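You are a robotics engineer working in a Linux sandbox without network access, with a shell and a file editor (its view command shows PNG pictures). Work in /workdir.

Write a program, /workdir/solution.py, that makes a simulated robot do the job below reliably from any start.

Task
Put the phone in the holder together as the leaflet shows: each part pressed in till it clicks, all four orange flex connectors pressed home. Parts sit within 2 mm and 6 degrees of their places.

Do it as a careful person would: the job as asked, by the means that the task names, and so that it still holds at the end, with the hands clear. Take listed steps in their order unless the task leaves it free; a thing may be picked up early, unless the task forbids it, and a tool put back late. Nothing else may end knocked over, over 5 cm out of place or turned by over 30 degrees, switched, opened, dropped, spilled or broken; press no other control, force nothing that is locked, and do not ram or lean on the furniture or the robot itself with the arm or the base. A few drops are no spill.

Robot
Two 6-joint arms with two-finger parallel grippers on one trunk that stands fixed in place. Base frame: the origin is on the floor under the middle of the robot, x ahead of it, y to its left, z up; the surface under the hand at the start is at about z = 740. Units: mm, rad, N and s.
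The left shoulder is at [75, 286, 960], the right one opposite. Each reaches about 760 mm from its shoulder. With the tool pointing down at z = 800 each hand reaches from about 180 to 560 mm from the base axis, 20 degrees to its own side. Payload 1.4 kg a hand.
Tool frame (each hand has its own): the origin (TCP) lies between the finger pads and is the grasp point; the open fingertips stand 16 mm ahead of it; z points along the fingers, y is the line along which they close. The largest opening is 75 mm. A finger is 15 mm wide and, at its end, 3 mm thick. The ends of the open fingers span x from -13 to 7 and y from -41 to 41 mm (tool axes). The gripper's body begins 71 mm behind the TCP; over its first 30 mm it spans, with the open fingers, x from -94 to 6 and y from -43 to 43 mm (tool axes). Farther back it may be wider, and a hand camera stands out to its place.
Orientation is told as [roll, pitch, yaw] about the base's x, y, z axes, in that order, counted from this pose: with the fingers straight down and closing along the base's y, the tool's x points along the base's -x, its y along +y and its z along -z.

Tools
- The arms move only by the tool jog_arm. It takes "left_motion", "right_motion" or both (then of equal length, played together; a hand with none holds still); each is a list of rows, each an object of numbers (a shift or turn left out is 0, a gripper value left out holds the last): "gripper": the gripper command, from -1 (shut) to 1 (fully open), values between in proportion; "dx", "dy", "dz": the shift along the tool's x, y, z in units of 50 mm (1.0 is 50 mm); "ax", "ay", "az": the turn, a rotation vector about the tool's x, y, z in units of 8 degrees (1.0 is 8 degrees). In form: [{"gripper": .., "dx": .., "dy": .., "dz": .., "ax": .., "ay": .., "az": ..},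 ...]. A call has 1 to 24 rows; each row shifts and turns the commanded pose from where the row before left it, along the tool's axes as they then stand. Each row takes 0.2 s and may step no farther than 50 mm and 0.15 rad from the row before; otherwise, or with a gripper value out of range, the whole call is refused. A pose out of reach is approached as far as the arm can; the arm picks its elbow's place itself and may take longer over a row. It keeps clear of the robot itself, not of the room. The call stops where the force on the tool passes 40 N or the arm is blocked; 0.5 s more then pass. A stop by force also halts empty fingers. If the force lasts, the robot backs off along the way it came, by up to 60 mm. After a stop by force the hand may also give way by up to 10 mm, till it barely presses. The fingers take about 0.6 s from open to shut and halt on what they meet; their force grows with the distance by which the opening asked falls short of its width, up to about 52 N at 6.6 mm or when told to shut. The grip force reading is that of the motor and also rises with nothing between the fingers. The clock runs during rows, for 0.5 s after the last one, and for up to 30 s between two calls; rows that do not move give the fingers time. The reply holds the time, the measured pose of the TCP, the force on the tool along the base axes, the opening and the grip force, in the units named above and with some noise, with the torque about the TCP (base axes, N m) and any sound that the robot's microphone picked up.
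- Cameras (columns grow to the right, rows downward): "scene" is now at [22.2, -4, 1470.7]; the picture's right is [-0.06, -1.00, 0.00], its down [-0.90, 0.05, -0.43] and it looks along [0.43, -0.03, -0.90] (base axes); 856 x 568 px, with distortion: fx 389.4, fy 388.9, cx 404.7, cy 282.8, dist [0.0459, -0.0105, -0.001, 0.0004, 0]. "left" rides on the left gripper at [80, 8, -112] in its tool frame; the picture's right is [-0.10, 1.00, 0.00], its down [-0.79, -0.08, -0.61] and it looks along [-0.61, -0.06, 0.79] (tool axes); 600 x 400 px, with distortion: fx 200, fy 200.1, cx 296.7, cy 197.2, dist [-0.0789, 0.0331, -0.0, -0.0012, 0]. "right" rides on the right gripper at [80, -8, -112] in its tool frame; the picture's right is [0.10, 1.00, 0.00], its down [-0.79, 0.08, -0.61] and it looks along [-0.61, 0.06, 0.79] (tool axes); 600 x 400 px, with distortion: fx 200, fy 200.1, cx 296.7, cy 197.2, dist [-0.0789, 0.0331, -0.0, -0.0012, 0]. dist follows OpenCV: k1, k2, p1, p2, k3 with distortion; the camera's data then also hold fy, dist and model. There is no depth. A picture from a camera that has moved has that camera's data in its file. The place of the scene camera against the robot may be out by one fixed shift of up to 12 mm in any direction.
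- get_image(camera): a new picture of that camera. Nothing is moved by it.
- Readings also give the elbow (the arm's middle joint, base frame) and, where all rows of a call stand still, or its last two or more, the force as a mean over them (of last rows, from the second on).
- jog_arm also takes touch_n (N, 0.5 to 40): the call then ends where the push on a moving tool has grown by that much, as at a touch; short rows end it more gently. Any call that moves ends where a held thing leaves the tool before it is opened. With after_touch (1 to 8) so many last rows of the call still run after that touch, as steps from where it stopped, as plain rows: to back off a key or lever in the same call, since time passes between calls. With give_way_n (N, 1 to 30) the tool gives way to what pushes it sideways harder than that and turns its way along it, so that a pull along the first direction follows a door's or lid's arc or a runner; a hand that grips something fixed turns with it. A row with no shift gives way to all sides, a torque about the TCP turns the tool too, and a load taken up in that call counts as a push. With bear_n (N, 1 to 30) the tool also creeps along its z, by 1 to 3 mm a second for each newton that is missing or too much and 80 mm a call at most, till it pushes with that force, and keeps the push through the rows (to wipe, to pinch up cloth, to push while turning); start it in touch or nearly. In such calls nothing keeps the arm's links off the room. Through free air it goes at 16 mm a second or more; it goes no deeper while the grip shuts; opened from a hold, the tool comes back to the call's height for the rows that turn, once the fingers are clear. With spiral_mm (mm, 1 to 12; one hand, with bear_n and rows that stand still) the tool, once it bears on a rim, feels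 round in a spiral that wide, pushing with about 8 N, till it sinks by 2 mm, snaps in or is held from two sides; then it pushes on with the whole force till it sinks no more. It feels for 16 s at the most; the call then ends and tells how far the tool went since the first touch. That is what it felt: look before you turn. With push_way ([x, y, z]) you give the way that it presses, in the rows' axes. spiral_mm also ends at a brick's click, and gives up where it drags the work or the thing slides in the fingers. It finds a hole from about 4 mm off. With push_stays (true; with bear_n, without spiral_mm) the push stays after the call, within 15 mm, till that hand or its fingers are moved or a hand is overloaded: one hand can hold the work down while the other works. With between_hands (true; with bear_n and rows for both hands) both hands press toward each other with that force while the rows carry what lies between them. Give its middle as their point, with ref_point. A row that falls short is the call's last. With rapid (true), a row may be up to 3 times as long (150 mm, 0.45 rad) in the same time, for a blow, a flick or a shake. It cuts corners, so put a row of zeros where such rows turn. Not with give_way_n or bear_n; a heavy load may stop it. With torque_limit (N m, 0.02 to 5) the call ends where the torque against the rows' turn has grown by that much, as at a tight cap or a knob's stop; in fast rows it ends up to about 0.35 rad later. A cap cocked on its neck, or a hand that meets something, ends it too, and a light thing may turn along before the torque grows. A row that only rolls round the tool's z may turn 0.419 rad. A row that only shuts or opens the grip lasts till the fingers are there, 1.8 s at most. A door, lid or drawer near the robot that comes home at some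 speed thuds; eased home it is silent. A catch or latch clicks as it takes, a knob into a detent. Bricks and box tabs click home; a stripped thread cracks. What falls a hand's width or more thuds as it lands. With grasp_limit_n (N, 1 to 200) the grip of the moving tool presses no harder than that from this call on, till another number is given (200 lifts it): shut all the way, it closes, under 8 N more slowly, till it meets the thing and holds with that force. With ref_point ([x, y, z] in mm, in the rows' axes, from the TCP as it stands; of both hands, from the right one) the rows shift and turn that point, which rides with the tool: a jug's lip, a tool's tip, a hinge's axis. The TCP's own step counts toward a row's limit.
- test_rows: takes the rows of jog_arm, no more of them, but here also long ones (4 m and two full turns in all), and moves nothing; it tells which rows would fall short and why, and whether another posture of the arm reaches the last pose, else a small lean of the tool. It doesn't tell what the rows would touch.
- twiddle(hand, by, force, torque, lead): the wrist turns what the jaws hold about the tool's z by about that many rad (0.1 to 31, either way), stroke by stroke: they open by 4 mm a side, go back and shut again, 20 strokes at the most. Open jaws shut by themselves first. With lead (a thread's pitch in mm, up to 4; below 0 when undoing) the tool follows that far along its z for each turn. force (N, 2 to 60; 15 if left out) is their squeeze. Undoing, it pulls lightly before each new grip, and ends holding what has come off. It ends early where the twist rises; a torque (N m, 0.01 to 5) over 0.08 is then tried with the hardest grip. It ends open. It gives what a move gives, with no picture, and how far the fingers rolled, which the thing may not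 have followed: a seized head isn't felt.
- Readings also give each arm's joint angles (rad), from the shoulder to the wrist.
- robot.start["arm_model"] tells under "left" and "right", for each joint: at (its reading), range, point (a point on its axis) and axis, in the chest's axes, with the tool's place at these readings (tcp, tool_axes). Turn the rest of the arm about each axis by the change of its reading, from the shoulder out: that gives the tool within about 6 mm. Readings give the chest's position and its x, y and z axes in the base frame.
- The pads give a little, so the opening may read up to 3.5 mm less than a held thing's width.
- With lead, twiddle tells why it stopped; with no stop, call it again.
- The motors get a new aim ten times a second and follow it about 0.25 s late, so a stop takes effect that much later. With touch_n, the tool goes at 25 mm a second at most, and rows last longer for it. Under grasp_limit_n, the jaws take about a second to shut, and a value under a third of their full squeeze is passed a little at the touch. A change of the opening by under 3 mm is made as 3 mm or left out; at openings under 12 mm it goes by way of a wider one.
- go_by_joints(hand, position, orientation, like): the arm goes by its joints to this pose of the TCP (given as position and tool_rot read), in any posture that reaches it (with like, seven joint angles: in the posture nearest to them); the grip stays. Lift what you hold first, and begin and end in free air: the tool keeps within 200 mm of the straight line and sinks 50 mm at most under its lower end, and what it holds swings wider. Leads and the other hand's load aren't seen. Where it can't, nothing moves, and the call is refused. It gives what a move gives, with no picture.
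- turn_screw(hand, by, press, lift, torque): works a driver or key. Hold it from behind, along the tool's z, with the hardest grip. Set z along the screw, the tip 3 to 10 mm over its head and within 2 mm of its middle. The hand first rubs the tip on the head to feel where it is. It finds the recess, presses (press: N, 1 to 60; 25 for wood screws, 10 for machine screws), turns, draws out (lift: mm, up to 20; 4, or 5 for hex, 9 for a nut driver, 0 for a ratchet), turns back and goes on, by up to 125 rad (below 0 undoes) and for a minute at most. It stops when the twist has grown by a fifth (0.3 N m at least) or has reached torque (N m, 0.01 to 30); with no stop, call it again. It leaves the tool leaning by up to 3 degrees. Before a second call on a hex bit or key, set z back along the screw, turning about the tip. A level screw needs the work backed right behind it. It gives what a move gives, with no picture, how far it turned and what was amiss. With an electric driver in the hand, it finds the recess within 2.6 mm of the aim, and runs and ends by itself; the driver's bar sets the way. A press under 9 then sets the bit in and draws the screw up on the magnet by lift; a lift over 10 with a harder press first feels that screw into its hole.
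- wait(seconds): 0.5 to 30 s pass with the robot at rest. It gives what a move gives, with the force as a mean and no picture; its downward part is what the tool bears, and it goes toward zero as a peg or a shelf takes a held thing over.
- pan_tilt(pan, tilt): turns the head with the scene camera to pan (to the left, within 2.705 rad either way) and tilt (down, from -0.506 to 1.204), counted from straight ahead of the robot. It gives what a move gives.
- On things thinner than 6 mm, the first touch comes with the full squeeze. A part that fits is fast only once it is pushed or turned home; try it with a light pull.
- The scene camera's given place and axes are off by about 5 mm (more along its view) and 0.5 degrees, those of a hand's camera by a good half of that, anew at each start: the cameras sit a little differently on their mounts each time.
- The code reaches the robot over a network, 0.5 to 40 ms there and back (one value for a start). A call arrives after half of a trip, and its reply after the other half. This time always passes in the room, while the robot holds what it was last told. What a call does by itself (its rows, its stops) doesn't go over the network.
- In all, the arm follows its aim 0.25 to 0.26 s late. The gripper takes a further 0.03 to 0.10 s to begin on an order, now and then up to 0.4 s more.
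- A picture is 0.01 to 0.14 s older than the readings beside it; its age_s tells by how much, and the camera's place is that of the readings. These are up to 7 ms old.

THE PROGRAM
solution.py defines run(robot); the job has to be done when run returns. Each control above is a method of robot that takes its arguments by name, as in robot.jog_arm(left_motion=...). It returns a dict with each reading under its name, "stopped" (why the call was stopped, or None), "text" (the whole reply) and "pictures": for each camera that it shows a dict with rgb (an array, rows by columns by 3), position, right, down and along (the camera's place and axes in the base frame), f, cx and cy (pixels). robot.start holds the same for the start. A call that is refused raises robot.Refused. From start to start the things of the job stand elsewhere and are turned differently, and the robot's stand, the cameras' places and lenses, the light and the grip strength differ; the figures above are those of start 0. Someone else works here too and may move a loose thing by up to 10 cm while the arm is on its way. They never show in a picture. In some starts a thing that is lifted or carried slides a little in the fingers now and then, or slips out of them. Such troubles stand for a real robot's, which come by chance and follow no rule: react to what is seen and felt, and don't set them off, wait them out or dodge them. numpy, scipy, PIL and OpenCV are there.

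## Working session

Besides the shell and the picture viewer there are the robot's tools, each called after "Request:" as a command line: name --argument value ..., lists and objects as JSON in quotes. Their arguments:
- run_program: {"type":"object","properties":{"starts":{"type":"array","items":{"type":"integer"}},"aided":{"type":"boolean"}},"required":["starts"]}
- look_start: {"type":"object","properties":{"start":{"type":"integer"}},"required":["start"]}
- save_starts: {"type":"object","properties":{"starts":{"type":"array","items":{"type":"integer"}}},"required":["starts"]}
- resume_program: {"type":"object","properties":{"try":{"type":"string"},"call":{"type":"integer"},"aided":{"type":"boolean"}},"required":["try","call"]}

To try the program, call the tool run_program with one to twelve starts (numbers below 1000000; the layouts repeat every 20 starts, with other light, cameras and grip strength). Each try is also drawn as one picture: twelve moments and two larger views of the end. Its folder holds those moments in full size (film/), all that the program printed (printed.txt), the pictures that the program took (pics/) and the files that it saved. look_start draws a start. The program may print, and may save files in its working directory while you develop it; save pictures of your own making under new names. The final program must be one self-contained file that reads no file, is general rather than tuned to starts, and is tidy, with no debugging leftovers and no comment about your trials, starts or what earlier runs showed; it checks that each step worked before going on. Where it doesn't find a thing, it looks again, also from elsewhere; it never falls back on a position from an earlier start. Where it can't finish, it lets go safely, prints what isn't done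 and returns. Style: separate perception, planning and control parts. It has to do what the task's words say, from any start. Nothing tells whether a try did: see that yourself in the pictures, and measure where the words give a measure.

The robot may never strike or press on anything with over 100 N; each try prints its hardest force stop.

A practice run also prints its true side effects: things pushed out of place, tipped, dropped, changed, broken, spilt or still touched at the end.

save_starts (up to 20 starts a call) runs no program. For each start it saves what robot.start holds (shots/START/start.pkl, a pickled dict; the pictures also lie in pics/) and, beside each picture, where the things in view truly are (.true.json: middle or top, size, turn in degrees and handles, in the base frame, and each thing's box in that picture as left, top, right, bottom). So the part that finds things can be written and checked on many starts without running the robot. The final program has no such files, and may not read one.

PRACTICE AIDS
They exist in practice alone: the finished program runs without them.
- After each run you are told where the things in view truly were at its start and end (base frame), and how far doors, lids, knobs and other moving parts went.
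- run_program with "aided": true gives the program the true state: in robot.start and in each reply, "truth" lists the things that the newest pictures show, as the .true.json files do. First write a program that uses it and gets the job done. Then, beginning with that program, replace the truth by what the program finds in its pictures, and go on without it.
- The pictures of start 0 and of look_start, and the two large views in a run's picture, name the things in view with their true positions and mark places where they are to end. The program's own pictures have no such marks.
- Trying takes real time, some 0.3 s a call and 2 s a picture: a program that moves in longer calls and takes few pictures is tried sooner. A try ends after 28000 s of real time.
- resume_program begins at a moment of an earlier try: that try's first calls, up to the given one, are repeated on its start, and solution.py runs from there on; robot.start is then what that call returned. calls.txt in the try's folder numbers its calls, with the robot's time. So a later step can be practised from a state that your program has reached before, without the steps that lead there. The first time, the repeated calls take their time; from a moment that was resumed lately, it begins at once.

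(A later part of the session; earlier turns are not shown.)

Request:
run_program --starts '[400,401,403,404,405,407,408,412,414,415,417,418]' --aided true

```text
start 400: the program ran to its end; ended at 989 s after 547 calls; force stops 0; side effects: none; picture: runs/041_start400/film.png
truly, at the start (base frame, mm): earpiece middle [257.0, 204.0, 745.0], turned -101.0 degrees; light sensor middle [261.0, 275.0, 752.0], turned -85.0 degrees; logic board middle [421.0, 174.0, 751.0], turned -96.0 degrees; copper shield middle [356.0, 181.0, 744.0], turned -82.0 degrees; tin shield middle [291.0, 254.0, 744.0], turned -88.0 degrees; main camera middle [327.0, 268.0, 745.0], turned -74.0 degrees; wide-angle camera middle [364.0, 225.0, 752.0], turned -95.0 degrees; port board middle [264.0, -165.0, 752.0], turned -79.0 degrees; brass shield middle [316.0, -283.0, 744.0], turned -73.0 degrees; vibration motor middle [264.0, -287.0, 752.0], turned -90.0 degrees; loudspeaker middle [355.0, -206.0, 745.0], turned -116.0 degrees; earphone jack middle [279.0, -236.0, 745.0], turned -69.0 degrees; pouch battery middle [418.0, -183.0, 752.0], turned -87.0 degrees; camera cover middle [423.0, 274.0, 750.0], turned -91.0 degrees; speaker cover middle [418.0, -287.0, 750.0], turned -94.0 degrees; display connector middle [381.0, 28.0, 765.0], turned to 120.0 degrees (shut 0.0, open 125.0)
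truly, at the end (base frame, mm): logic board middle [376.0, 52.0, 758.0], turned -90.0 degrees; main camera middle [355.0, 62.0, 760.0], turned -90.0 degrees; wide-angle camera middle [354.0, 43.0, 760.0], turned -90.0 degrees; pouch battery middle [376.0, -9.0, 759.0], turned -90.0 degrees; camera cover middle [376.0, 56.0, 761.0], turned -90.0 degrees; speaker cover middle [376.0, -65.0, 761.0], turned -90.0 degrees; round cell middle [258.0, -530.0, 752.0], turned -90.0 degrees; round cell middle [307.0, -530.0, 752.0], turned 90.0 degrees; round cell middle [357.0, -530.0, 752.0], turned -90.0 degrees; contact plate middle [438.0, -525.0, 752.0], turned -90.0 degrees; round cell middle [258.0, -630.0, 752.0], turned 90.0 degrees; round cell middle [307.0, -630.0, 752.0], turned -90.0 degrees; round cell middle [357.0, -630.0, 752.0], turned 90.0 degrees; contact plate middle [438.0, -580.0, 752.0], turned -90.0 degrees; contact plate middle [438.0, -635.0, 752.0], turned -90.0 degrees; phone frame middle [376.0, 0.0, 757.0], turned -90.0 degrees
truly, parts that move: display connector turns from 0 (shut) to 125 (open) degrees: 120 at the start, -0 to 120 on the way, -0 at the end; fingerprint connector turns from 0 (shut) to 125 (open) degrees: 120 at the start, -0 to 120 on the way, -0 at the end; pouch battery connector turns from 0 (shut) to 125 (open) degrees: 95 at the start, -0 to 95 on the way, -0 at the end; port connector turns from 0 (shut) to 125 (open) degrees: 120 at the start, 120 to 120 on the way, 120 at the end
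930 c519 p74 SHIFTS [0 -1 1 2 -1 -2 2 3] [-0.1 0.9] None
PUSH 0 [10.9 -3.  -1.2] []
PUSH 1 [-7.8  4.2  0.9] []
PUSH 4 [-5.6  8.7  1.5] []
PUSH 6 [ 2.9 -1.6  2.1] []
989 c547 p74 FINAL unseen []
done 16 4 clock 989 calls 547 pics 75 real 2015 cpu 140

start 401: the program ran to its end; ended at 1137 s after 602 calls; force stops 0; side effects: none; picture: runs/041_start401/film.png
truly, at the start (base frame, mm): logic board middle [571.0, 270.0, 751.0], turned -94.0 degrees; copper shield middle [449.0, 283.0, 744.0], turned -90.0 degrees; tin shield middle [488.0, 344.0, 744.0], turned -77.0 degrees; main camera middle [510.0, 294.0, 745.0], turned -62.0 degrees; port board middle [414.0, -88.0, 745.0], turned -80.0 degrees; brass shield middle [489.0, -64.0, 744.0], turned -125.0 degrees; vibration motor middle [414.0, -187.0, 752.0], turned -90.0 degrees; loudspeaker middle [487.0, -104.0, 745.0], turned -77.0 degrees; earphone jack middle [415.0, -141.0, 745.0], turned -104.0 degrees; pouch battery middle [568.0, -83.0, 752.0], turned -87.0 degrees; camera cover middle [572.0, 379.0, 750.0], turned -89.0 degrees; speaker cover middle [568.0, -187.0, 750.0], turned -94.0 degrees; round cell middle [408.0, -430.0, 752.0], turned -90.0 degrees; round cell middle [408.0, -530.0, 752.0], turned 90.0 degrees; round cell middle [458.0, -430.0, 752.0], turned 90.0 degrees; round cell middle [458.0, -530.0, 752.0], turned -90.0 degrees
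truly, at the end (base frame, mm): logic board middle [526.0, 152.0, 758.0], turned -91.0 degrees; main camera middle [506.0, 162.0, 760.0], turned -90.0 degrees; wide-angle camera middle [504.0, 144.0, 760.0], turned -90.0 degrees; pouch battery middle [526.0, 92.0, 759.0], turned -91.0 degrees; camera cover middle [526.0, 157.0, 761.0], turned -91.0 degrees; speaker cover middle [526.0, 35.0, 761.0], turned -90.0 degrees; round cell middle [408.0, -430.0, 752.0], turned -90.0 degrees; round cell middle [458.0, -430.0, 752.0], turned 90.0 degrees; round cell middle [408.0, -530.0, 752.0], turned 90.0 degrees; round cell middle [508.0, -430.0, 752.0], turned -90.0 degrees; round cell middle [458.0, -530.0, 752.0], turned -90.0 degrees; round cell middle [508.0, -530.0, 752.0], turned 90.0 degrees; contact plate middle [588.0, -425.0, 752.0], turned -90.0 degrees; phone frame middle [526.0, 100.0, 757.0], turned -90.0 degrees; contact plate middle [588.0, -480.0, 752.0], turned -90.0 degrees
truly, parts that move: fingerprint connector turns from 0 (shut) to 125 (open) degrees: 120 at the start, -0 to 120 on the way, -0 at the end; display connector turns from 0 (shut) to 125 (open) degrees: 120 at the start, -0 to 120 on the way, -0 at the end; pouch battery connector turns from 0 (shut) to 125 (open) degrees: 95 at the start, -0 to 95 on the way, -0 at the end; port connector turns from 0 (shut) to 125 (open) degrees: 120 at the start, 120 to 120 on the way, 120 at the end
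1077 c574 p85 SHIFTS [1 1 2 2 0 0 3 3] [-0.2 0.4] None
PUSH 0 [11.5 -2.6 -3.8] []
PUSH 1 [-11.1   2.4   2.2] []
PUSH 4 [-13.1   6.6   1. ] []
PUSH 6 [ 8.2 -7.9  0. ] []
1137 c602 p85 FINAL unseen []
done 16 4 clock 1137 calls 602 pics 86 real 2314 cpu 176

start 403: the program ran to its end; ended at 1016 s after 575 calls; force stops 0; side effects: none; picture: runs/041_start403/film.png
truly, at the start (base frame, mm): earpiece middle [259.0, 287.0, 745.0], turned -76.0 degrees; light sensor middle [261.0, 375.0, 752.0], turned -85.0 degrees; logic board middle [417.0, 270.0, 751.0], turned -99.0 degrees; copper shield middle [308.0, 276.0, 744.0], turned -71.0 degrees; tin shield middle [311.0, 376.0, 744.0], turned -83.0 degrees; main camera middle [447.0, 322.0, 745.0], turned -83.0 degrees; wide-angle camera middle [364.0, 325.0, 752.0], turned -95.0 degrees; port board middle [270.0, -64.0, 752.0], turned -84.0 degrees; brass shield middle [310.0, -93.0, 744.0], turned -119.0 degrees; vibration motor middle [264.0, -187.0, 752.0], turned -90.0 degrees; loudspeaker middle [356.0, -104.0, 745.0], turned -92.0 degrees; earphone jack middle [266.0, -114.0, 745.0], turned -79.0 degrees; pouch battery middle [418.0, -83.0, 752.0], turned -87.0 degrees; camera cover middle [420.0, 375.0, 750.0], turned -84.0 degrees; speaker cover middle [331.0, -188.0, 744.0], turned -95.0 degrees; phone frame middle [376.0, 100.0, 757.0], turned -90.0 degrees
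truly, at the end (base frame, mm): logic board middle [376.0, 152.0, 758.0], turned -90.0 degrees; main camera middle [355.0, 162.0, 760.0], turned -90.0 degrees; wide-angle camera middle [354.0, 143.0, 760.0], turned -88.0 degrees; pouch battery middle [376.0, 91.0, 759.0], turned -90.0 degrees; camera cover middle [376.0, 156.0, 761.0], turned -90.0 degrees; speaker cover middle [376.0, 35.0, 761.0], turned -90.0 degrees; round cell middle [258.0, -430.0, 752.0], turned -90.0 degrees; round cell middle [307.0, -430.0, 752.0], turned 90.0 degrees; round cell middle [357.0, -430.0, 752.0], turned -90.0 degrees; round cell middle [258.0, -530.0, 752.0], turned 90.0 degrees; round cell middle [307.0, -530.0, 752.0], turned -90.0 degrees; round cell middle [357.0, -530.0, 752.0], turned 90.0 degrees; contact plate middle [438.0, -425.0, 752.0], turned -90.0 degrees; contact plate middle [438.0, -480.0, 752.0], turned -90.0 degrees; phone frame middle [376.0, 100.0, 757.0], turned -90.0 degrees; contact plate middle [438.0, -535.0, 752.0], turned -90.0 degrees
truly, parts that move: display connector turns from 0 (shut) to 125 (open) degrees: 120 at the start, 120 to 120 on the way, 120 at the end; fingerprint connector turns from 0 (shut) to 125 (open) degrees: 120 at the start, -0 to 120 on the way, -0 at the end; pouch battery connector turns from 0 (shut) to 125 (open) degrees: 95 at the start, 95 to 95 on the way, 95 at the end; port connector turns from 0 (shut) to 125 (open) degrees: 120 at the start, 120 to 120 on the way, 120 at the end
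278 c143 p28 put logic bo [0.5 -0.5 0] [1.9 -0.3 -0.8] 0.83 T[2 -0.4 1.9] y-1 t1/0 1
297 c158 p29 drag logic board 15
955 c538 p76 >> stopped in row 4 (left hand): the held thing left the tool; the commanded pose is now the measured one
955 c538 p76 TROUBLE the left arm stopped: stopped in row 4 (left hand): the held thing left the tool; the commanded pose is now the measured one
968 c548 p79 search camera cover ['camer'] [44.2 273 9.9] T[-0.2 0 -0.4] y-0 t0/0
1016 c575 p83 FINAL unseen []
done 16 4 clock 1016 calls 575 pics 84 real 2052 cpu 137

start 404: the program ran to its end; ended at 1021 s after 567 calls; force stops 0; side effects: none; picture: runs/041_start404/film.png
truly, at the start (base frame, mm): light sensor middle [361.0, 225.0, 752.0], turned -85.0 degrees; logic board middle [515.0, 121.0, 751.0], turned -98.0 degrees; copper shield middle [403.0, 110.0, 749.0], turned -82.0 degrees; tin shield middle [438.0, 141.0, 744.0], turned -84.0 degrees; main camera middle [502.0, 171.0, 745.0], turned -65.0 degrees; port board middle [364.0, -223.0, 752.0], turned -80.0 degrees; brass shield middle [368.0, -306.0, 744.0], turned -129.0 degrees; vibration motor middle [364.0, -337.0, 752.0], turned -90.0 degrees; loudspeaker middle [407.0, -234.0, 745.0], turned -80.0 degrees; earphone jack middle [420.0, -321.0, 745.0], turned -67.0 degrees; pouch battery middle [518.0, -233.0, 752.0], turned -87.0 degrees; camera cover middle [528.0, 230.0, 750.0], turned -87.0 degrees; speaker cover middle [518.0, -337.0, 750.0], turned -94.0 degrees; phone frame middle [476.0, -50.0, 757.0], turned -90.0 degrees; round cell middle [358.0, -580.0, 752.0], turned -90.0 degrees; round cell middle [407.0, -580.0, 752.0], turned 90.0 degrees
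truly, at the end (base frame, mm): logic board middle [476.0, 2.0, 758.0], turned -90.0 degrees; main camera middle [455.0, 12.0, 760.0], turned -90.0 degrees; wide-angle camera middle [454.0, -7.0, 760.0], turned -90.0 degrees; pouch battery middle [476.0, -59.0, 759.0], turned -90.0 degrees; camera cover middle [476.0, 6.0, 761.0], turned -90.0 degrees; speaker cover middle [476.0, -115.0, 761.0], turned -90.0 degrees; round cell middle [358.0, -580.0, 752.0], turned -90.0 degrees; round cell middle [407.0, -580.0, 752.0], turned 90.0 degrees; round cell middle [457.0, -580.0, 752.0], turned -90.0 degrees; round cell middle [358.0, -680.0, 752.0], turned 90.0 degrees; round cell middle [407.0, -680.0, 752.0], turned -90.0 degrees; contact plate middle [538.0, -575.0, 752.0], turned -90.0 degrees; phone frame middle [476.0, -50.0, 757.0], turned -90.0 degrees; round cell middle [457.0, -680.0, 752.0], turned 90.0 degrees
truly, parts that move: display connector turns from 0 (shut) to 125 (open) degrees: 120 at the start, 120 to 120 on the way, 120 at the end; fingerprint connector turns from 0 (shut) to 125 (open) degrees: 120 at the start, 120 to 120 on the way, 120 at the end; pouch battery connector turns from 0 (shut) to 125 (open) degrees: 95 at the start, 95 to 95 on the way, 95 at the end; port connector turns from 0 (shut) to 125 (open) degrees: 120 at the start, -0 to 120 on the way, -0 at the end
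612 c312 p58 put brass sh [-0.1 -0.3 0] [-0.2 0.6 -6.6] 0.94 T[-0.3 0.9 1.9] y-6 t0/0 2
1020 c567 p89 FINAL unseen []
done 16 4 clock 1020 calls 567 pics 90 real 2225 cpu 200

start 405: the program ran to its end; ended at 1016 s after 571 calls; force stops 0; side effects: none; picture: runs/041_start405/film.png
truly, at the start (base frame, mm): earpiece middle [351.0, 382.0, 745.0], turned -110.0 degrees; light sensor middle [311.0, 375.0, 752.0], turned -85.0 degrees; logic board middle [466.0, 265.0, 751.0], turned -95.0 degrees; copper shield middle [339.0, 285.0, 744.0], turned -101.0 degrees; tin shield middle [403.0, 258.0, 744.0], turned -82.0 degrees; main camera middle [397.0, 356.0, 745.0], turned -78.0 degrees; port board middle [313.0, -93.0, 745.0], turned -82.0 degrees; brass shield middle [372.0, -174.0, 744.0], turned -81.0 degrees; vibration motor middle [314.0, -187.0, 752.0], turned -90.0 degrees; loudspeaker middle [406.0, -87.0, 745.0], turned -106.0 degrees; earphone jack middle [358.0, -123.0, 745.0], turned -81.0 degrees; pouch battery middle [469.0, -89.0, 752.0], turned -92.0 degrees; camera cover middle [483.0, 371.0, 750.0], turned -83.0 degrees; speaker cover middle [468.0, -187.0, 750.0], turned -94.0 degrees; phone frame middle [426.0, 100.0, 757.0], turned -90.0 degrees; round cell middle [308.0, -430.0, 752.0], turned -90.0 degrees
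truly, at the end (base frame, mm): logic board middle [426.0, 152.0, 758.0], turned -89.0 degrees; main camera middle [405.0, 162.0, 760.0], turned -90.0 degrees; wide-angle camera middle [404.0, 143.0, 760.0], turned -91.0 degrees; pouch battery middle [426.0, 91.0, 759.0], turned -90.0 degrees; camera cover middle [426.0, 156.0, 761.0], turned -90.0 degrees; speaker cover middle [426.0, 35.0, 761.0], turned -90.0 degrees; round cell middle [308.0, -430.0, 752.0], turned -90.0 degrees; round cell middle [357.0, -430.0, 752.0], turned 90.0 degrees; round cell middle [407.0, -430.0, 752.0], turned -90.0 degrees; round cell middle [308.0, -530.0, 752.0], turned 90.0 degrees; round cell middle [357.0, -530.0, 752.0], turned -90.0 degrees; round cell middle [407.0, -530.0, 752.0], turned 90.0 degrees; contact plate middle [488.0, -425.0, 752.0], turned -90.0 degrees; contact plate middle [488.0, -480.0, 752.0], turned -90.0 degrees; phone frame middle [426.0, 100.0, 757.0], turned -90.0 degrees; contact plate middle [488.0, -535.0, 752.0], turned -90.0 degrees
truly, parts that move: pouch battery connector turns from 0 (shut) to 125 (open) degrees: -0 at the start, -0 to -0 on the way, -0 at the end; display connector turns from 0 (shut) to 125 (open) degrees: -0 at the start, -0 to -0 on the way, -0 at the end; fingerprint connector turns from 0 (shut) to 125 (open) degrees: -0 at the start, -0 to -0 on the way, -0 at the end
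547 c280 p50 put brass sh [0.2 -0.4 0] [0.2 0.3 -8.1] 0.94 T[0.2 0.3 1.9] y-7 t0/0 2
724 c384 p65 press loudspea False [1.4 -0.5 25.8] [-23.8 -64.8 23.6] [-0.1 2.8 -5.2] l 0.01 n 8
728 c387 p66 put loudspea [-1 -0.6 3.3] [-1.8 -0.8 1] 0.84 T[-1.5 -0.4 1.3] y2 t0/0 1
1016 c571 p90 FINAL unseen [] brass [0.2 1.3 0.9] y0 t0
done 16 4 clock 1016 calls 571 pics 91 real 2081 cpu 152

start 407: the program ran to its end; ended at 876 s after 501 calls; force stops 0; side effects: none; picture: runs/041_start407/film.png
truly, at the start (base frame, mm): earpiece middle [307.0, 243.0, 745.0], turned -98.0 degrees; light sensor middle [311.0, 325.0, 752.0], turned -85.0 degrees; logic board middle [472.0, 220.0, 751.0], turned -85.0 degrees; copper shield middle [411.0, 218.0, 744.0], turned -77.0 degrees; tin shield middle [314.0, 294.0, 744.0], turned -75.0 degrees; main camera middle [359.0, 322.0, 745.0], turned -97.0 degrees; port board middle [327.0, -113.0, 750.0], turned -84.0 degrees; brass shield middle [370.0, -100.0, 744.0], turned -94.0 degrees; vibration motor middle [314.0, -237.0, 752.0], turned -90.0 degrees; loudspeaker middle [406.0, -135.0, 745.0], turned -99.0 degrees; earphone jack middle [384.0, -225.0, 745.0], turned -94.0 degrees; pouch battery middle [468.0, -133.0, 752.0], turned -87.0 degrees; camera cover middle [473.0, 323.0, 750.0], turned -91.0 degrees; speaker cover middle [468.0, -237.0, 750.0], turned -94.0 degrees; display connector middle [430.0, 78.0, 765.0], turned to 120.0 degrees (shut 0.0, open 125.0); phone frame middle [426.0, 50.0, 757.0], turned -90.0 degrees
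truly, at the end (base frame, mm): logic board middle [426.0, 102.0, 758.0], turned -90.0 degrees; main camera middle [405.0, 112.0, 760.0], turned -91.0 degrees; wide-angle camera middle [404.0, 93.0, 760.0], turned -90.0 degrees; pouch battery middle [426.0, 41.0, 759.0], turned -90.0 degrees; camera cover middle [426.0, 106.0, 761.0], turned -90.0 degrees; speaker cover middle [426.0, -15.0, 761.0], turned -90.0 degrees; round cell middle [308.0, -480.0, 752.0], turned -90.0 degrees; round cell middle [358.0, -480.0, 752.0], turned 90.0 degrees; round cell middle [408.0, -480.0, 752.0], turned -90.0 degrees; round cell middle [308.0, -580.0, 752.0], turned 90.0 degrees; round cell middle [358.0, -580.0, 752.0], turned -90.0 degrees; contact plate middle [488.0, -475.0, 752.0], turned -90.0 degrees; round cell middle [408.0, -580.0, 752.0], turned 90.0 degrees; contact plate middle [488.0, -530.0, 752.0], turned -90.0 degrees; contact plate middle [488.0, -585.0, 752.0], turned -90.0 degrees; phone frame middle [426.0, 50.0, 757.0], turned -90.0 degrees
truly, parts that move: display connector turns from 0 (shut) to 125 (open) degrees: 120 at the start, -0 to 120 on the way, -0 at the end; fingerprint connector turns from 0 (shut) to 125 (open) degrees: -0 at the start, -0 to -0 on the way, -0 at the end; pouch battery connector turns from 0 (shut) to 125 (open) degrees: -0 at the start, -0 to -0 on the way, -0 at the end
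876 c501 p77 FINAL unseen []
done 16 4 clock 876 calls 501 pics 78 real 1904 cpu 142

start 408: the program ran to its end; ended at 959 s after 534 calls; force stops 0; side effects: none; picture: runs/041_start408/film.png
truly, at the start (base frame, mm): earpiece middle [300.0, 358.0, 745.0], turned -103.0 degrees; light sensor middle [261.0, 375.0, 752.0], turned -85.0 degrees; logic board middle [421.0, 270.0, 751.0], turned -94.0 degrees; copper shield middle [364.0, 293.0, 744.0], turned -89.0 degrees; tin shield middle [296.0, 321.0, 744.0], turned -87.0 degrees; main camera middle [255.0, 284.0, 745.0], turned -80.0 degrees; wide-angle camera middle [364.0, 325.0, 752.0], turned -95.0 degrees; port board middle [264.0, -63.0, 752.0], turned -85.0 degrees; brass shield middle [269.0, -118.0, 744.0], turned -73.0 degrees; vibration motor middle [264.0, -187.0, 752.0], turned -90.0 degrees; loudspeaker middle [332.0, -66.0, 749.0], turned -84.0 degrees; earphone jack middle [335.0, -135.0, 745.0], turned -85.0 degrees; pouch battery middle [418.0, -83.0, 752.0], turned -87.0 degrees; camera cover middle [415.0, 378.0, 750.0], turned -81.0 degrees; speaker cover middle [418.0, -187.0, 750.0], turned -94.0 degrees; display connector middle [381.0, 128.0, 765.0], turned to 120.0 degrees (shut 0.0, open 125.0)
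truly, at the end (base frame, mm): logic board middle [376.0, 152.0, 758.0], turned -90.0 degrees; main camera middle [356.0, 162.0, 760.0], turned -90.0 degrees; wide-angle camera middle [354.0, 143.0, 760.0], turned -90.0 degrees; pouch battery middle [376.0, 91.0, 759.0], turned -90.0 degrees; camera cover middle [376.0, 156.0, 761.0], turned -90.0 degrees; speaker cover middle [376.0, 35.0, 761.0], turned -90.0 degrees; round cell middle [258.0, -430.0, 752.0], turned -90.0 degrees; round cell middle [307.0, -430.0, 752.0], turned 90.0 degrees; round cell middle [357.0, -430.0, 752.0], turned -90.0 degrees; round cell middle [258.0, -530.0, 752.0], turned 90.0 degrees; round cell middle [307.0, -530.0, 752.0], turned -90.0 degrees; contact plate middle [438.0, -425.0, 752.0], turned -90.0 degrees; round cell middle [357.0, -530.0, 752.0], turned 90.0 degrees; contact plate middle [438.0, -480.0, 752.0], turned -90.0 degrees; phone frame middle [376.0, 100.0, 757.0], turned -90.0 degrees; contact plate middle [438.0, -535.0, 752.0], turned -90.0 degrees
truly, parts that move: display connector turns from 0 (shut) to 125 (open) degrees: 120 at the start, -0 to 120 on the way, -0 at the end; pouch battery connector turns from 0 (shut) to 125 (open) degrees: 95 at the start, -0 to 95 on the way, -0 at the end; port connector turns from 0 (shut) to 125 (open) degrees: 120 at the start, 120 to 120 on the way, 120 at the end; fingerprint connector turns from 0 (shut) to 125 (open) degrees: -0 at the start, -0 to -0 on the way, -0 at the end
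363 c197 p35 GONE main camera T[77.6 4.6 -0.2] y-6 t0/0
363 c197 p35 TROUBLE the main camera is no longer where it was
377 c206 p38 search main camera ['main '] [-43.9 188.7 3] T[-0.1 0.3 -0.2] y0 t0/0
959 c534 p82 FINAL unseen [] vibra [0.6 0.3 0.6] y3 t0
done 16 4 clock 959 calls 534 pics 83 real 1977 cpu 156

start 412: the program ran to its end; ended at 961 s after 533 calls; force stops 0; side effects: none; picture: runs/041_start412/film.png
truly, at the start (base frame, mm): selfie camera middle [261.0, 255.0, 752.0], turned -82.0 degrees; earpiece middle [261.0, 342.0, 745.0], turned -116.0 degrees; light sensor middle [314.0, 388.0, 752.0], turned -81.0 degrees; logic board middle [421.0, 270.0, 751.0], turned -94.0 degrees; copper shield middle [363.0, 270.0, 744.0], turned -75.0 degrees; tin shield middle [290.0, 360.0, 744.0], turned -87.0 degrees; main camera middle [409.0, 318.0, 745.0], turned -87.0 degrees; wide-angle camera middle [364.0, 325.0, 752.0], turned -95.0 degrees; port board middle [268.0, -60.0, 752.0], turned -81.0 degrees; brass shield middle [269.0, -148.0, 744.0], turned -114.0 degrees; vibration motor middle [264.0, -187.0, 752.0], turned -90.0 degrees; loudspeaker middle [333.0, -65.0, 748.0], turned -91.0 degrees; earphone jack middle [345.0, -129.0, 745.0], turned -67.0 degrees; pouch battery middle [418.0, -83.0, 752.0], turned -87.0 degrees; camera cover middle [432.0, 378.0, 750.0], turned -87.0 degrees; speaker cover middle [418.0, -187.0, 750.0], turned -94.0 degrees
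truly, at the end (base frame, mm): logic board middle [376.0, 152.0, 758.0], turned -90.0 degrees; main camera middle [355.0, 162.0, 760.0], turned -89.0 degrees; wide-angle camera middle [354.0, 143.0, 760.0], turned -88.0 degrees; pouch battery middle [376.0, 91.0, 759.0], turned -90.0 degrees; camera cover middle [376.0, 156.0, 761.0], turned -90.0 degrees; speaker cover middle [376.0, 35.0, 761.0], turned -90.0 degrees; round cell middle [258.0, -430.0, 752.0], turned -90.0 degrees; round cell middle [307.0, -430.0, 752.0], turned 90.0 degrees; round cell middle [357.0, -430.0, 752.0], turned -90.0 degrees; round cell middle [258.0, -530.0, 752.0], turned 90.0 degrees; round cell middle [307.0, -530.0, 752.0], turned -90.0 degrees; contact plate middle [438.0, -425.0, 752.0], turned -90.0 degrees; round cell middle [357.0, -530.0, 752.0], turned 90.0 degrees; contact plate middle [438.0, -480.0, 752.0], turned -90.0 degrees; phone frame middle [376.0, 100.0, 757.0], turned -90.0 degrees; contact plate middle [438.0, -535.0, 752.0], turned -90.0 degrees
truly, parts that move: display connector turns from 0 (shut) to 125 (open) degrees: 120 at the start, 120 to 120 on the way, 120 at the end; fingerprint connector turns from 0 (shut) to 125 (open) degrees: 120 at the start, -0 to 120 on the way, -0 at the end; pouch battery connector turns from 0 (shut) to 125 (open) degrees: 95 at the start, 95 to 95 on the way, 95 at the end; port connector turns from 0 (shut) to 125 (open) degrees: 120 at the start, 120 to 120 on the way, 120 at the end
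497 c257 p43 GONE brass shield T[50.8 -14.4 0] y-3 t0/0
629 c331 p54 >> right hand out of reach, approached as far as the arm can: row 8 (row 8: the arm would meet the robot's body; short by 23.0 mm and 0.017 rad)
650 c342 p56 TROUBLE the right arm fell short
961 c533 p80 FINAL unseen []
done 16 4 clock 961 calls 533 pics 81 real 1947 cpu 159

start 414: the program ran to its end; ended at 1018 s after 562 calls; force stops 0; side effects: none; picture: runs/041_start414/film.png
truly, at the start (base frame, mm): light sensor middle [311.0, 375.0, 752.0], turned -85.0 degrees; logic board middle [471.0, 270.0, 751.0], turned -94.0 degrees; copper shield middle [358.0, 277.0, 744.0], turned -90.0 degrees; tin shield middle [471.0, 323.0, 744.0], turned -123.0 degrees; main camera middle [338.0, 401.0, 745.0], turned -82.0 degrees; port board middle [314.0, -59.0, 752.0], turned -81.0 degrees; brass shield middle [405.0, -186.0, 744.0], turned -105.0 degrees; vibration motor middle [314.0, -187.0, 752.0], turned -90.0 degrees; loudspeaker middle [409.0, -86.0, 745.0], turned -105.0 degrees; earphone jack middle [350.0, -90.0, 745.0], turned -67.0 degrees; pouch battery middle [468.0, -83.0, 752.0], turned -87.0 degrees; camera cover middle [478.0, 380.0, 750.0], turned -87.0 degrees; speaker cover middle [471.0, -182.0, 750.0], turned -89.0 degrees; phone frame middle [426.0, 100.0, 757.0], turned -90.0 degrees; phone leaflet middle [672.0, 46.0, 873.0], turned -85.0 degrees; round cell middle [308.0, -430.0, 752.0], turned -90.0 degrees
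truly, at the end (base frame, mm): logic board middle [426.0, 152.0, 758.0], turned -90.0 degrees; main camera middle [405.0, 162.0, 760.0], turned -90.0 degrees; wide-angle camera middle [404.0, 143.0, 760.0], turned -90.0 degrees; pouch battery middle [426.0, 92.0, 759.0], turned -89.0 degrees; camera cover middle [426.0, 157.0, 761.0], turned -90.0 degrees; speaker cover middle [426.0, 35.0, 761.0], turned -90.0 degrees; round cell middle [308.0, -430.0, 752.0], turned -90.0 degrees; round cell middle [358.0, -430.0, 752.0], turned 90.0 degrees; round cell middle [308.0, -530.0, 752.0], turned 90.0 degrees; round cell middle [408.0, -430.0, 752.0], turned -90.0 degrees; round cell middle [358.0, -530.0, 752.0], turned -90.0 degrees; round cell middle [408.0, -530.0, 752.0], turned 90.0 degrees; contact plate middle [488.0, -425.0, 752.0], turned -90.0 degrees; phone frame middle [426.0, 100.0, 757.0], turned -90.0 degrees; contact plate middle [488.0, -480.0, 752.0], turned -90.0 degrees; contact plate middle [488.0, -535.0, 752.0], turned -90.0 degrees
truly, parts that move: display connector turns from 0 (shut) to 125 (open) degrees: 120 at the start, -0 to 120 on the way, -0 at the end; fingerprint connector turns from 0 (shut) to 125 (open) degrees: 120 at the start, -0 to 120 on the way, -0 at the end; pouch battery connector turns from 0 (shut) to 125 (open) degrees: 95 at the start, 95 to 95 on the way, 95 at the end; port connector turns from 0 (shut) to 125 (open) degrees: 120 at the start, -0 to 120 on the way, -0 at the end
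127 c61 p16 put light se [0.3 -0.2 0] [2 -1 1.1] 0.77 T[2 -0.8 1.6] y0 t0/0 2
154 c77 p19 SHIFTS [4 3 2 2 5 5 1 1] [-0.4 1.5] None
162 c80 p20 SHIFTS [3 3 2 2 5 5 1 1] [-0.3 1] None
181 c88 p21 NOT THERE light sensor [-0.3 0.4 0] T[0 -0.8 1.6] y0 t0/0
195 c96 p24 search light sensor ['light'] [-18.8 75.5 18.2] T[-0.2 -0.5 0.3] y-2 t0/0
1018 c562 p87 FINAL unseen []
done 16 4 clock 1018 calls 562 pics 88 real 2058 cpu 142

start 415: the program ran to its end; ended at 924 s after 516 calls; force stops 0; side effects: none; picture: runs/041_start415/film.png
truly, at the start (base frame, mm): logic board middle [525.0, 216.0, 751.0], turned -91.0 degrees; copper shield middle [469.0, 211.0, 744.0], turned -88.0 degrees; tin shield middle [402.0, 283.0, 744.0], turned -79.0 degrees; main camera middle [388.0, 341.0, 745.0], turned -85.0 degrees; port board middle [364.0, -113.0, 752.0], turned -85.0 degrees; brass shield middle [452.0, -101.0, 744.0], turned -103.0 degrees; vibration motor middle [364.0, -237.0, 752.0], turned -90.0 degrees; loudspeaker middle [447.0, -151.0, 745.0], turned -80.0 degrees; earphone jack middle [360.0, -154.0, 745.0], turned -102.0 degrees; pouch battery middle [518.0, -133.0, 752.0], turned -87.0 degrees; camera cover middle [524.0, 320.0, 750.0], turned -82.0 degrees; speaker cover middle [466.0, -235.0, 748.0], turned -98.0 degrees; round cell middle [358.0, -480.0, 752.0], turned -90.0 degrees; round cell middle [407.0, -480.0, 752.0], turned 90.0 degrees; round cell middle [358.0, -580.0, 752.0], turned 90.0 degrees; round cell middle [457.0, -480.0, 752.0], turned -90.0 degrees
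truly, at the end (base frame, mm): logic board middle [476.0, 102.0, 758.0], turned -90.0 degrees; main camera middle [456.0, 112.0, 760.0], turned -90.0 degrees; wide-angle camera middle [454.0, 93.0, 760.0], turned -90.0 degrees; pouch battery middle [476.0, 41.0, 759.0], turned -90.0 degrees; camera cover middle [476.0, 106.0, 761.0], turned -90.0 degrees; speaker cover middle [476.0, -15.0, 761.0], turned -90.0 degrees; round cell middle [358.0, -480.0, 752.0], turned -90.0 degrees; round cell middle [407.0, -480.0, 752.0], turned 90.0 degrees; round cell middle [457.0, -480.0, 752.0], turned -90.0 degrees; round cell middle [358.0, -580.0, 752.0], turned 90.0 degrees; round cell middle [407.0, -580.0, 752.0], turned -90.0 degrees; round cell middle [457.0, -580.0, 752.0], turned 90.0 degrees; contact plate middle [538.0, -475.0, 752.0], turned -90.0 degrees; contact plate middle [538.0, -530.0, 752.0], turned -90.0 degrees; phone frame middle [476.0, 50.0, 757.0], turned -90.0 degrees
truly, parts that move: display connector turns from 0 (shut) to 125 (open) degrees: 120 at the start, 120 to 120 on the way, 120 at the end; fingerprint connector turns from 0 (shut) to 125 (open) degrees: 120 at the start, -0 to 120 on the way, -0 at the end
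924 c516 p77 FINAL unseen []
done 16 4 clock 924 calls 516 pics 78 real 1925 cpu 154

start 417: the program ran to its end; ended at 944 s after 593 calls; force stops 0; side effects: none; picture: runs/041_start417/film.png
truly, at the start (base frame, mm): earpiece middle [356.0, 197.0, 745.0], turned -87.0 degrees; light sensor middle [311.0, 325.0, 752.0], turned -85.0 degrees; logic board middle [473.0, 219.0, 751.0], turned -102.0 degrees; copper shield middle [413.0, 213.0, 744.0], turned -79.0 degrees; tin shield middle [330.0, 246.0, 744.0], turned -79.0 degrees; main camera middle [394.0, 336.0, 745.0], turned -89.0 degrees; wide-angle camera middle [414.0, 275.0, 752.0], turned -95.0 degrees; port board middle [314.0, -113.0, 752.0], turned -85.0 degrees; brass shield middle [395.0, -243.0, 744.0], turned -110.0 degrees; vibration motor middle [314.0, -237.0, 752.0], turned -90.0 degrees; loudspeaker middle [408.0, -105.0, 745.0], turned -91.0 degrees; earphone jack middle [389.0, -171.0, 745.0], turned -63.0 degrees; pouch battery middle [468.0, -133.0, 752.0], turned -87.0 degrees; camera cover middle [478.0, 330.0, 750.0], turned -87.0 degrees; speaker cover middle [468.0, -237.0, 750.0], turned -94.0 degrees; display connector middle [430.0, 78.0, 765.0], turned to 120.0 degrees (shut 0.0, open 125.0)
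truly, at the end (base frame, mm): light sensor middle [407.0, 126.0, 759.0], turned -90.0 degrees; logic board middle [426.0, 102.0, 758.0], turned -90.0 degrees; copper shield middle [427.0, 108.0, 759.0], turned 90.0 degrees; tin shield middle [448.0, 108.0, 760.0], turned -90.0 degrees; main camera middle [394.0, 336.0, 745.0], turned -89.0 degrees; wide-angle camera middle [414.0, 275.0, 752.0], turned -95.0 degrees; port board middle [314.0, -113.0, 752.0], turned -85.0 degrees; brass shield middle [395.0, -243.0, 744.0], turned -110.0 degrees; vibration motor middle [314.0, -237.0, 752.0], turned -90.0 degrees; loudspeaker middle [408.0, -105.0, 745.0], turned -91.0 degrees; earphone jack middle [389.0, -171.0, 745.0], turned -63.0 degrees; pouch battery middle [468.0, -133.0, 752.0], turned -87.0 degrees; camera cover middle [478.0, 330.0, 750.0], turned -87.0 degrees; speaker cover middle [468.0, -237.0, 750.0], turned -94.0 degrees; round cell middle [308.0, -480.0, 752.0], turned -90.0 degrees; round cell middle [358.0, -480.0, 752.0], turned 90.0 degrees
truly, parts that move: display connector turns from 0 (shut) to 125 (open) degrees: 120 at the start, 120 to 120 on the way, 120 at the end; fingerprint connector turns from 0 (shut) to 125 (open) degrees: 120 at the start, 120 to 120 on the way, 120 at the end
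> stopped in row 4 (left hand): the held thing left the tool; the commanded pose is now the measured one
456 c256 p44 TROUBLE the left arm stopped: stopped in row 4 (left hand): the held thing left the tool; the commanded pose is now the measured one
469 c264 p47 search copper shield ['coppe'] [0.1 58 19.3] T[0.9 0 -1.3] y1 t180/0
494 c278 p48 press copper s False [2.3 -1.1 27.5] [1.3 58.2 23.6] [-1.9 4 -7.2] l 0.03 n 9
512 c292 p49 press copper s False [-1.4 1.3 28.2] [0.7 58.5 24] [-2.3 2.9 -7.9] l 0.01 n 9
538 c311 p51 press copper s False [-1.9 0.6 28] [1 57 23.6] [-1.2 2.8 -6.8] l 0.01 n 10
579 c341 p56 press copper s False [1.6 -0.6 24.2] [1.9 56.6 23.5] [0.1 1.6 -5.4] l 0.01 n 8
605 c358 p58 press copper s False [0 0.1 26.2] [1 56.7 22.6] [-2.4 2.1 -5.7] l 0.02 n 8
626 c374 p59 press copper s False [-2.1 1 27.2] [1.7 56.6 24] [-3.3 1.8 -7.6] l 0.01 n 10
652 c395 p62 drag copper shield 18
666 c406 p62 press copper s False [-1.4 0.4 25.1] [1.4 57.2 24] [0 1.4 -6.4] l 0.02 n 9
691 c425 p64 press copper s False [-1.4 0.6 25.6] [0.9 57.9 23] [1.1 2.2 -5.6] l 0.02 n 11
715 c442 p66 press copper s False [1.1 -1.2 25.6] [0.9 57.9 22.8] [-1.6 3.1 -5.9] l 0.01 n 8
734 c452 p68 TROUBLE the fingers missed the copper shield
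750 c462 p71 search copper shield ['coppe'] [0 57.4 19.3] T[1 -0.4 -1.3] y-0 t180/0
770 c473 p71 press copper s False [1.3 -1 25.6] [1.1 56.9 22.8] [-0.5 2.5 -5.2] l 0.01 n 8
794 c490 p73 press copper s False [-1 0.3 27.5] [1.5 56.8 23.6] [-1.6 1.5 -6.1] l 0.02 n 9
818 c506 p75 press copper s False [0.4 -0.4 26.9] [0.6 58.7 23.4] [-0.8 3.6 -6.5] l 0.02 n 8
863 c538 p80 press copper s False [0.7 -1.3 28.9] [-0.2 55.5 22.9] [-3.7 3.5 -7.8] l 0.02 n 10
881 c553 p81 press copper s False [1.2 -1.2 25.9] [1.1 57.2 23.9] [-2.1 1.9 -7.4] l 0.02 n 10
907 c571 p83 press copper s False [1.6 -1.1 26.6] [2.2 58 23.8] [-2.3 0.7 -6.2] l 0.01 n 10
923 c580 p85 TROUBLE the fingers missed the copper shield
937 c589 p88 search copper shield ['coppe'] [0.3 57.8 19.3] T[0.7 0.2 -1.3] y-0 t180/0
Stopped: the fingers missed the copper shield. Not done: copper shield, wide-angle camera, main camera, port board, brass shield, vibration motor, earphone jack, loudspeaker, display connector, fingerprint connector, port connector, pouch battery, battery connector, speaker cover, camera cover.
944 c593 p88 FINAL unseen ['coppe', 'wide-', 'main ', 'port ', 'brass', 'vibra', 'earph', 'louds', 'pouch', 'speak', 'camer']
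done 5 0 clock 944 calls 593 pics 89 real 1942 cpu 122

start 418: the program ran to its end; ended at 965 s after 535 calls; force stops 0; side effects: none; picture: runs/041_start418/film.png
truly, at the start (base frame, mm): earpiece middle [404.0, 203.0, 745.0], turned -83.0 degrees; light sensor middle [361.0, 225.0, 752.0], turned -85.0 degrees; logic board middle [521.0, 120.0, 751.0], turned -94.0 degrees; copper shield middle [419.0, 129.0, 744.0], turned -75.0 degrees; tin shield middle [370.0, 196.0, 744.0], turned -107.0 degrees; main camera middle [392.0, 229.0, 745.0], turned -83.0 degrees; wide-angle camera middle [464.0, 175.0, 752.0], turned -95.0 degrees; port board middle [372.0, -211.0, 752.0], turned -84.0 degrees; brass shield middle [386.0, -286.0, 744.0], turned -78.0 degrees; vibration motor middle [364.0, -337.0, 752.0], turned -90.0 degrees; loudspeaker middle [457.0, -225.0, 745.0], turned -97.0 degrees; earphone jack middle [456.0, -318.0, 745.0], turned -87.0 degrees; pouch battery middle [518.0, -233.0, 752.0], turned -87.0 degrees; camera cover middle [532.0, 224.0, 750.0], turned -89.0 degrees; speaker cover middle [523.0, -337.0, 750.0], turned -96.0 degrees; display connector middle [480.0, -22.0, 765.0], turned to 120.0 degrees (shut 0.0, open 125.0)
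truly, at the end (base frame, mm): logic board middle [476.0, 2.0, 758.0], turned -90.0 degrees; main camera middle [456.0, 12.0, 760.0], turned -90.0 degrees; wide-angle camera middle [454.0, -7.0, 760.0], turned -90.0 degrees; pouch battery middle [476.0, -59.0, 759.0], turned -90.0 degrees; camera cover middle [476.0, 6.0, 761.0], turned -89.0 degrees; speaker cover middle [476.0, -115.0, 761.0], turned -90.0 degrees; round cell middle [358.0, -580.0, 752.0], turned -90.0 degrees; round cell middle [407.0, -580.0, 752.0], turned 90.0 degrees; round cell middle [457.0, -580.0, 752.0], turned -90.0 degrees; round cell middle [358.0, -680.0, 752.0], turned 90.0 degrees; phone frame middle [476.0, -50.0, 757.0], turned -90.0 degrees; round cell middle [407.0, -680.0, 752.0], turned -90.0 degrees; contact plate middle [538.0, -575.0, 752.0], turned -90.0 degrees
truly, parts that move: display connector turns from 0 (shut) to 125 (open) degrees: 120 at the start, 120 to 120 on the way, 120 at the end; port connector turns from 0 (shut) to 125 (open) degrees: -0 at the start, -0 to -0 on the way, -0 at the end
965 c535 p81 FINAL unseen [] earpi [-0.1 0.2 0.6] y4 t0
done 16 4 clock 965 calls 535 pics 82 real 2084 cpu 153
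```

```bash
cd /workdir; ls; wc -l src/*; cat mk.sh; ls runs | tail -30
```

```text
__pycache__
dev
mk.sh
pics
runs
shots
solution.py
src
src_old1
start0
    12 src/a_head.py
   130 src/a_model.py
    41 src/a_place.py
   270 src/b_render.py
   132 src/c_align.py
   329 src/d_arm.py
   197 src/e_world.py
   348 src/f_find.py
   262 src/g_plan.py
   369 src/h_job.py
  2090 total
#!/bin/bash
cd /workdir; for f in src/a_head.py src/a_model.py src/a_place.py src/[b-z]_*.py "$@"; do cat $f; echo; echo; done > solution.py; python -m py_compile solution.py
035_start349
035_start350
035_start351
035_start353
035_start356
035_start358
035_start359
035_start361
035_start378
035_start381
036_start346
036_start358
037_start346
037_start358
038_start346
038_start358
039_start361
040_start361
041_start400
041_start401
041_start403
041_start404
041_start405
041_start407
041_start408
041_start412
041_start414
041_start415
041_start417
041_start418
```

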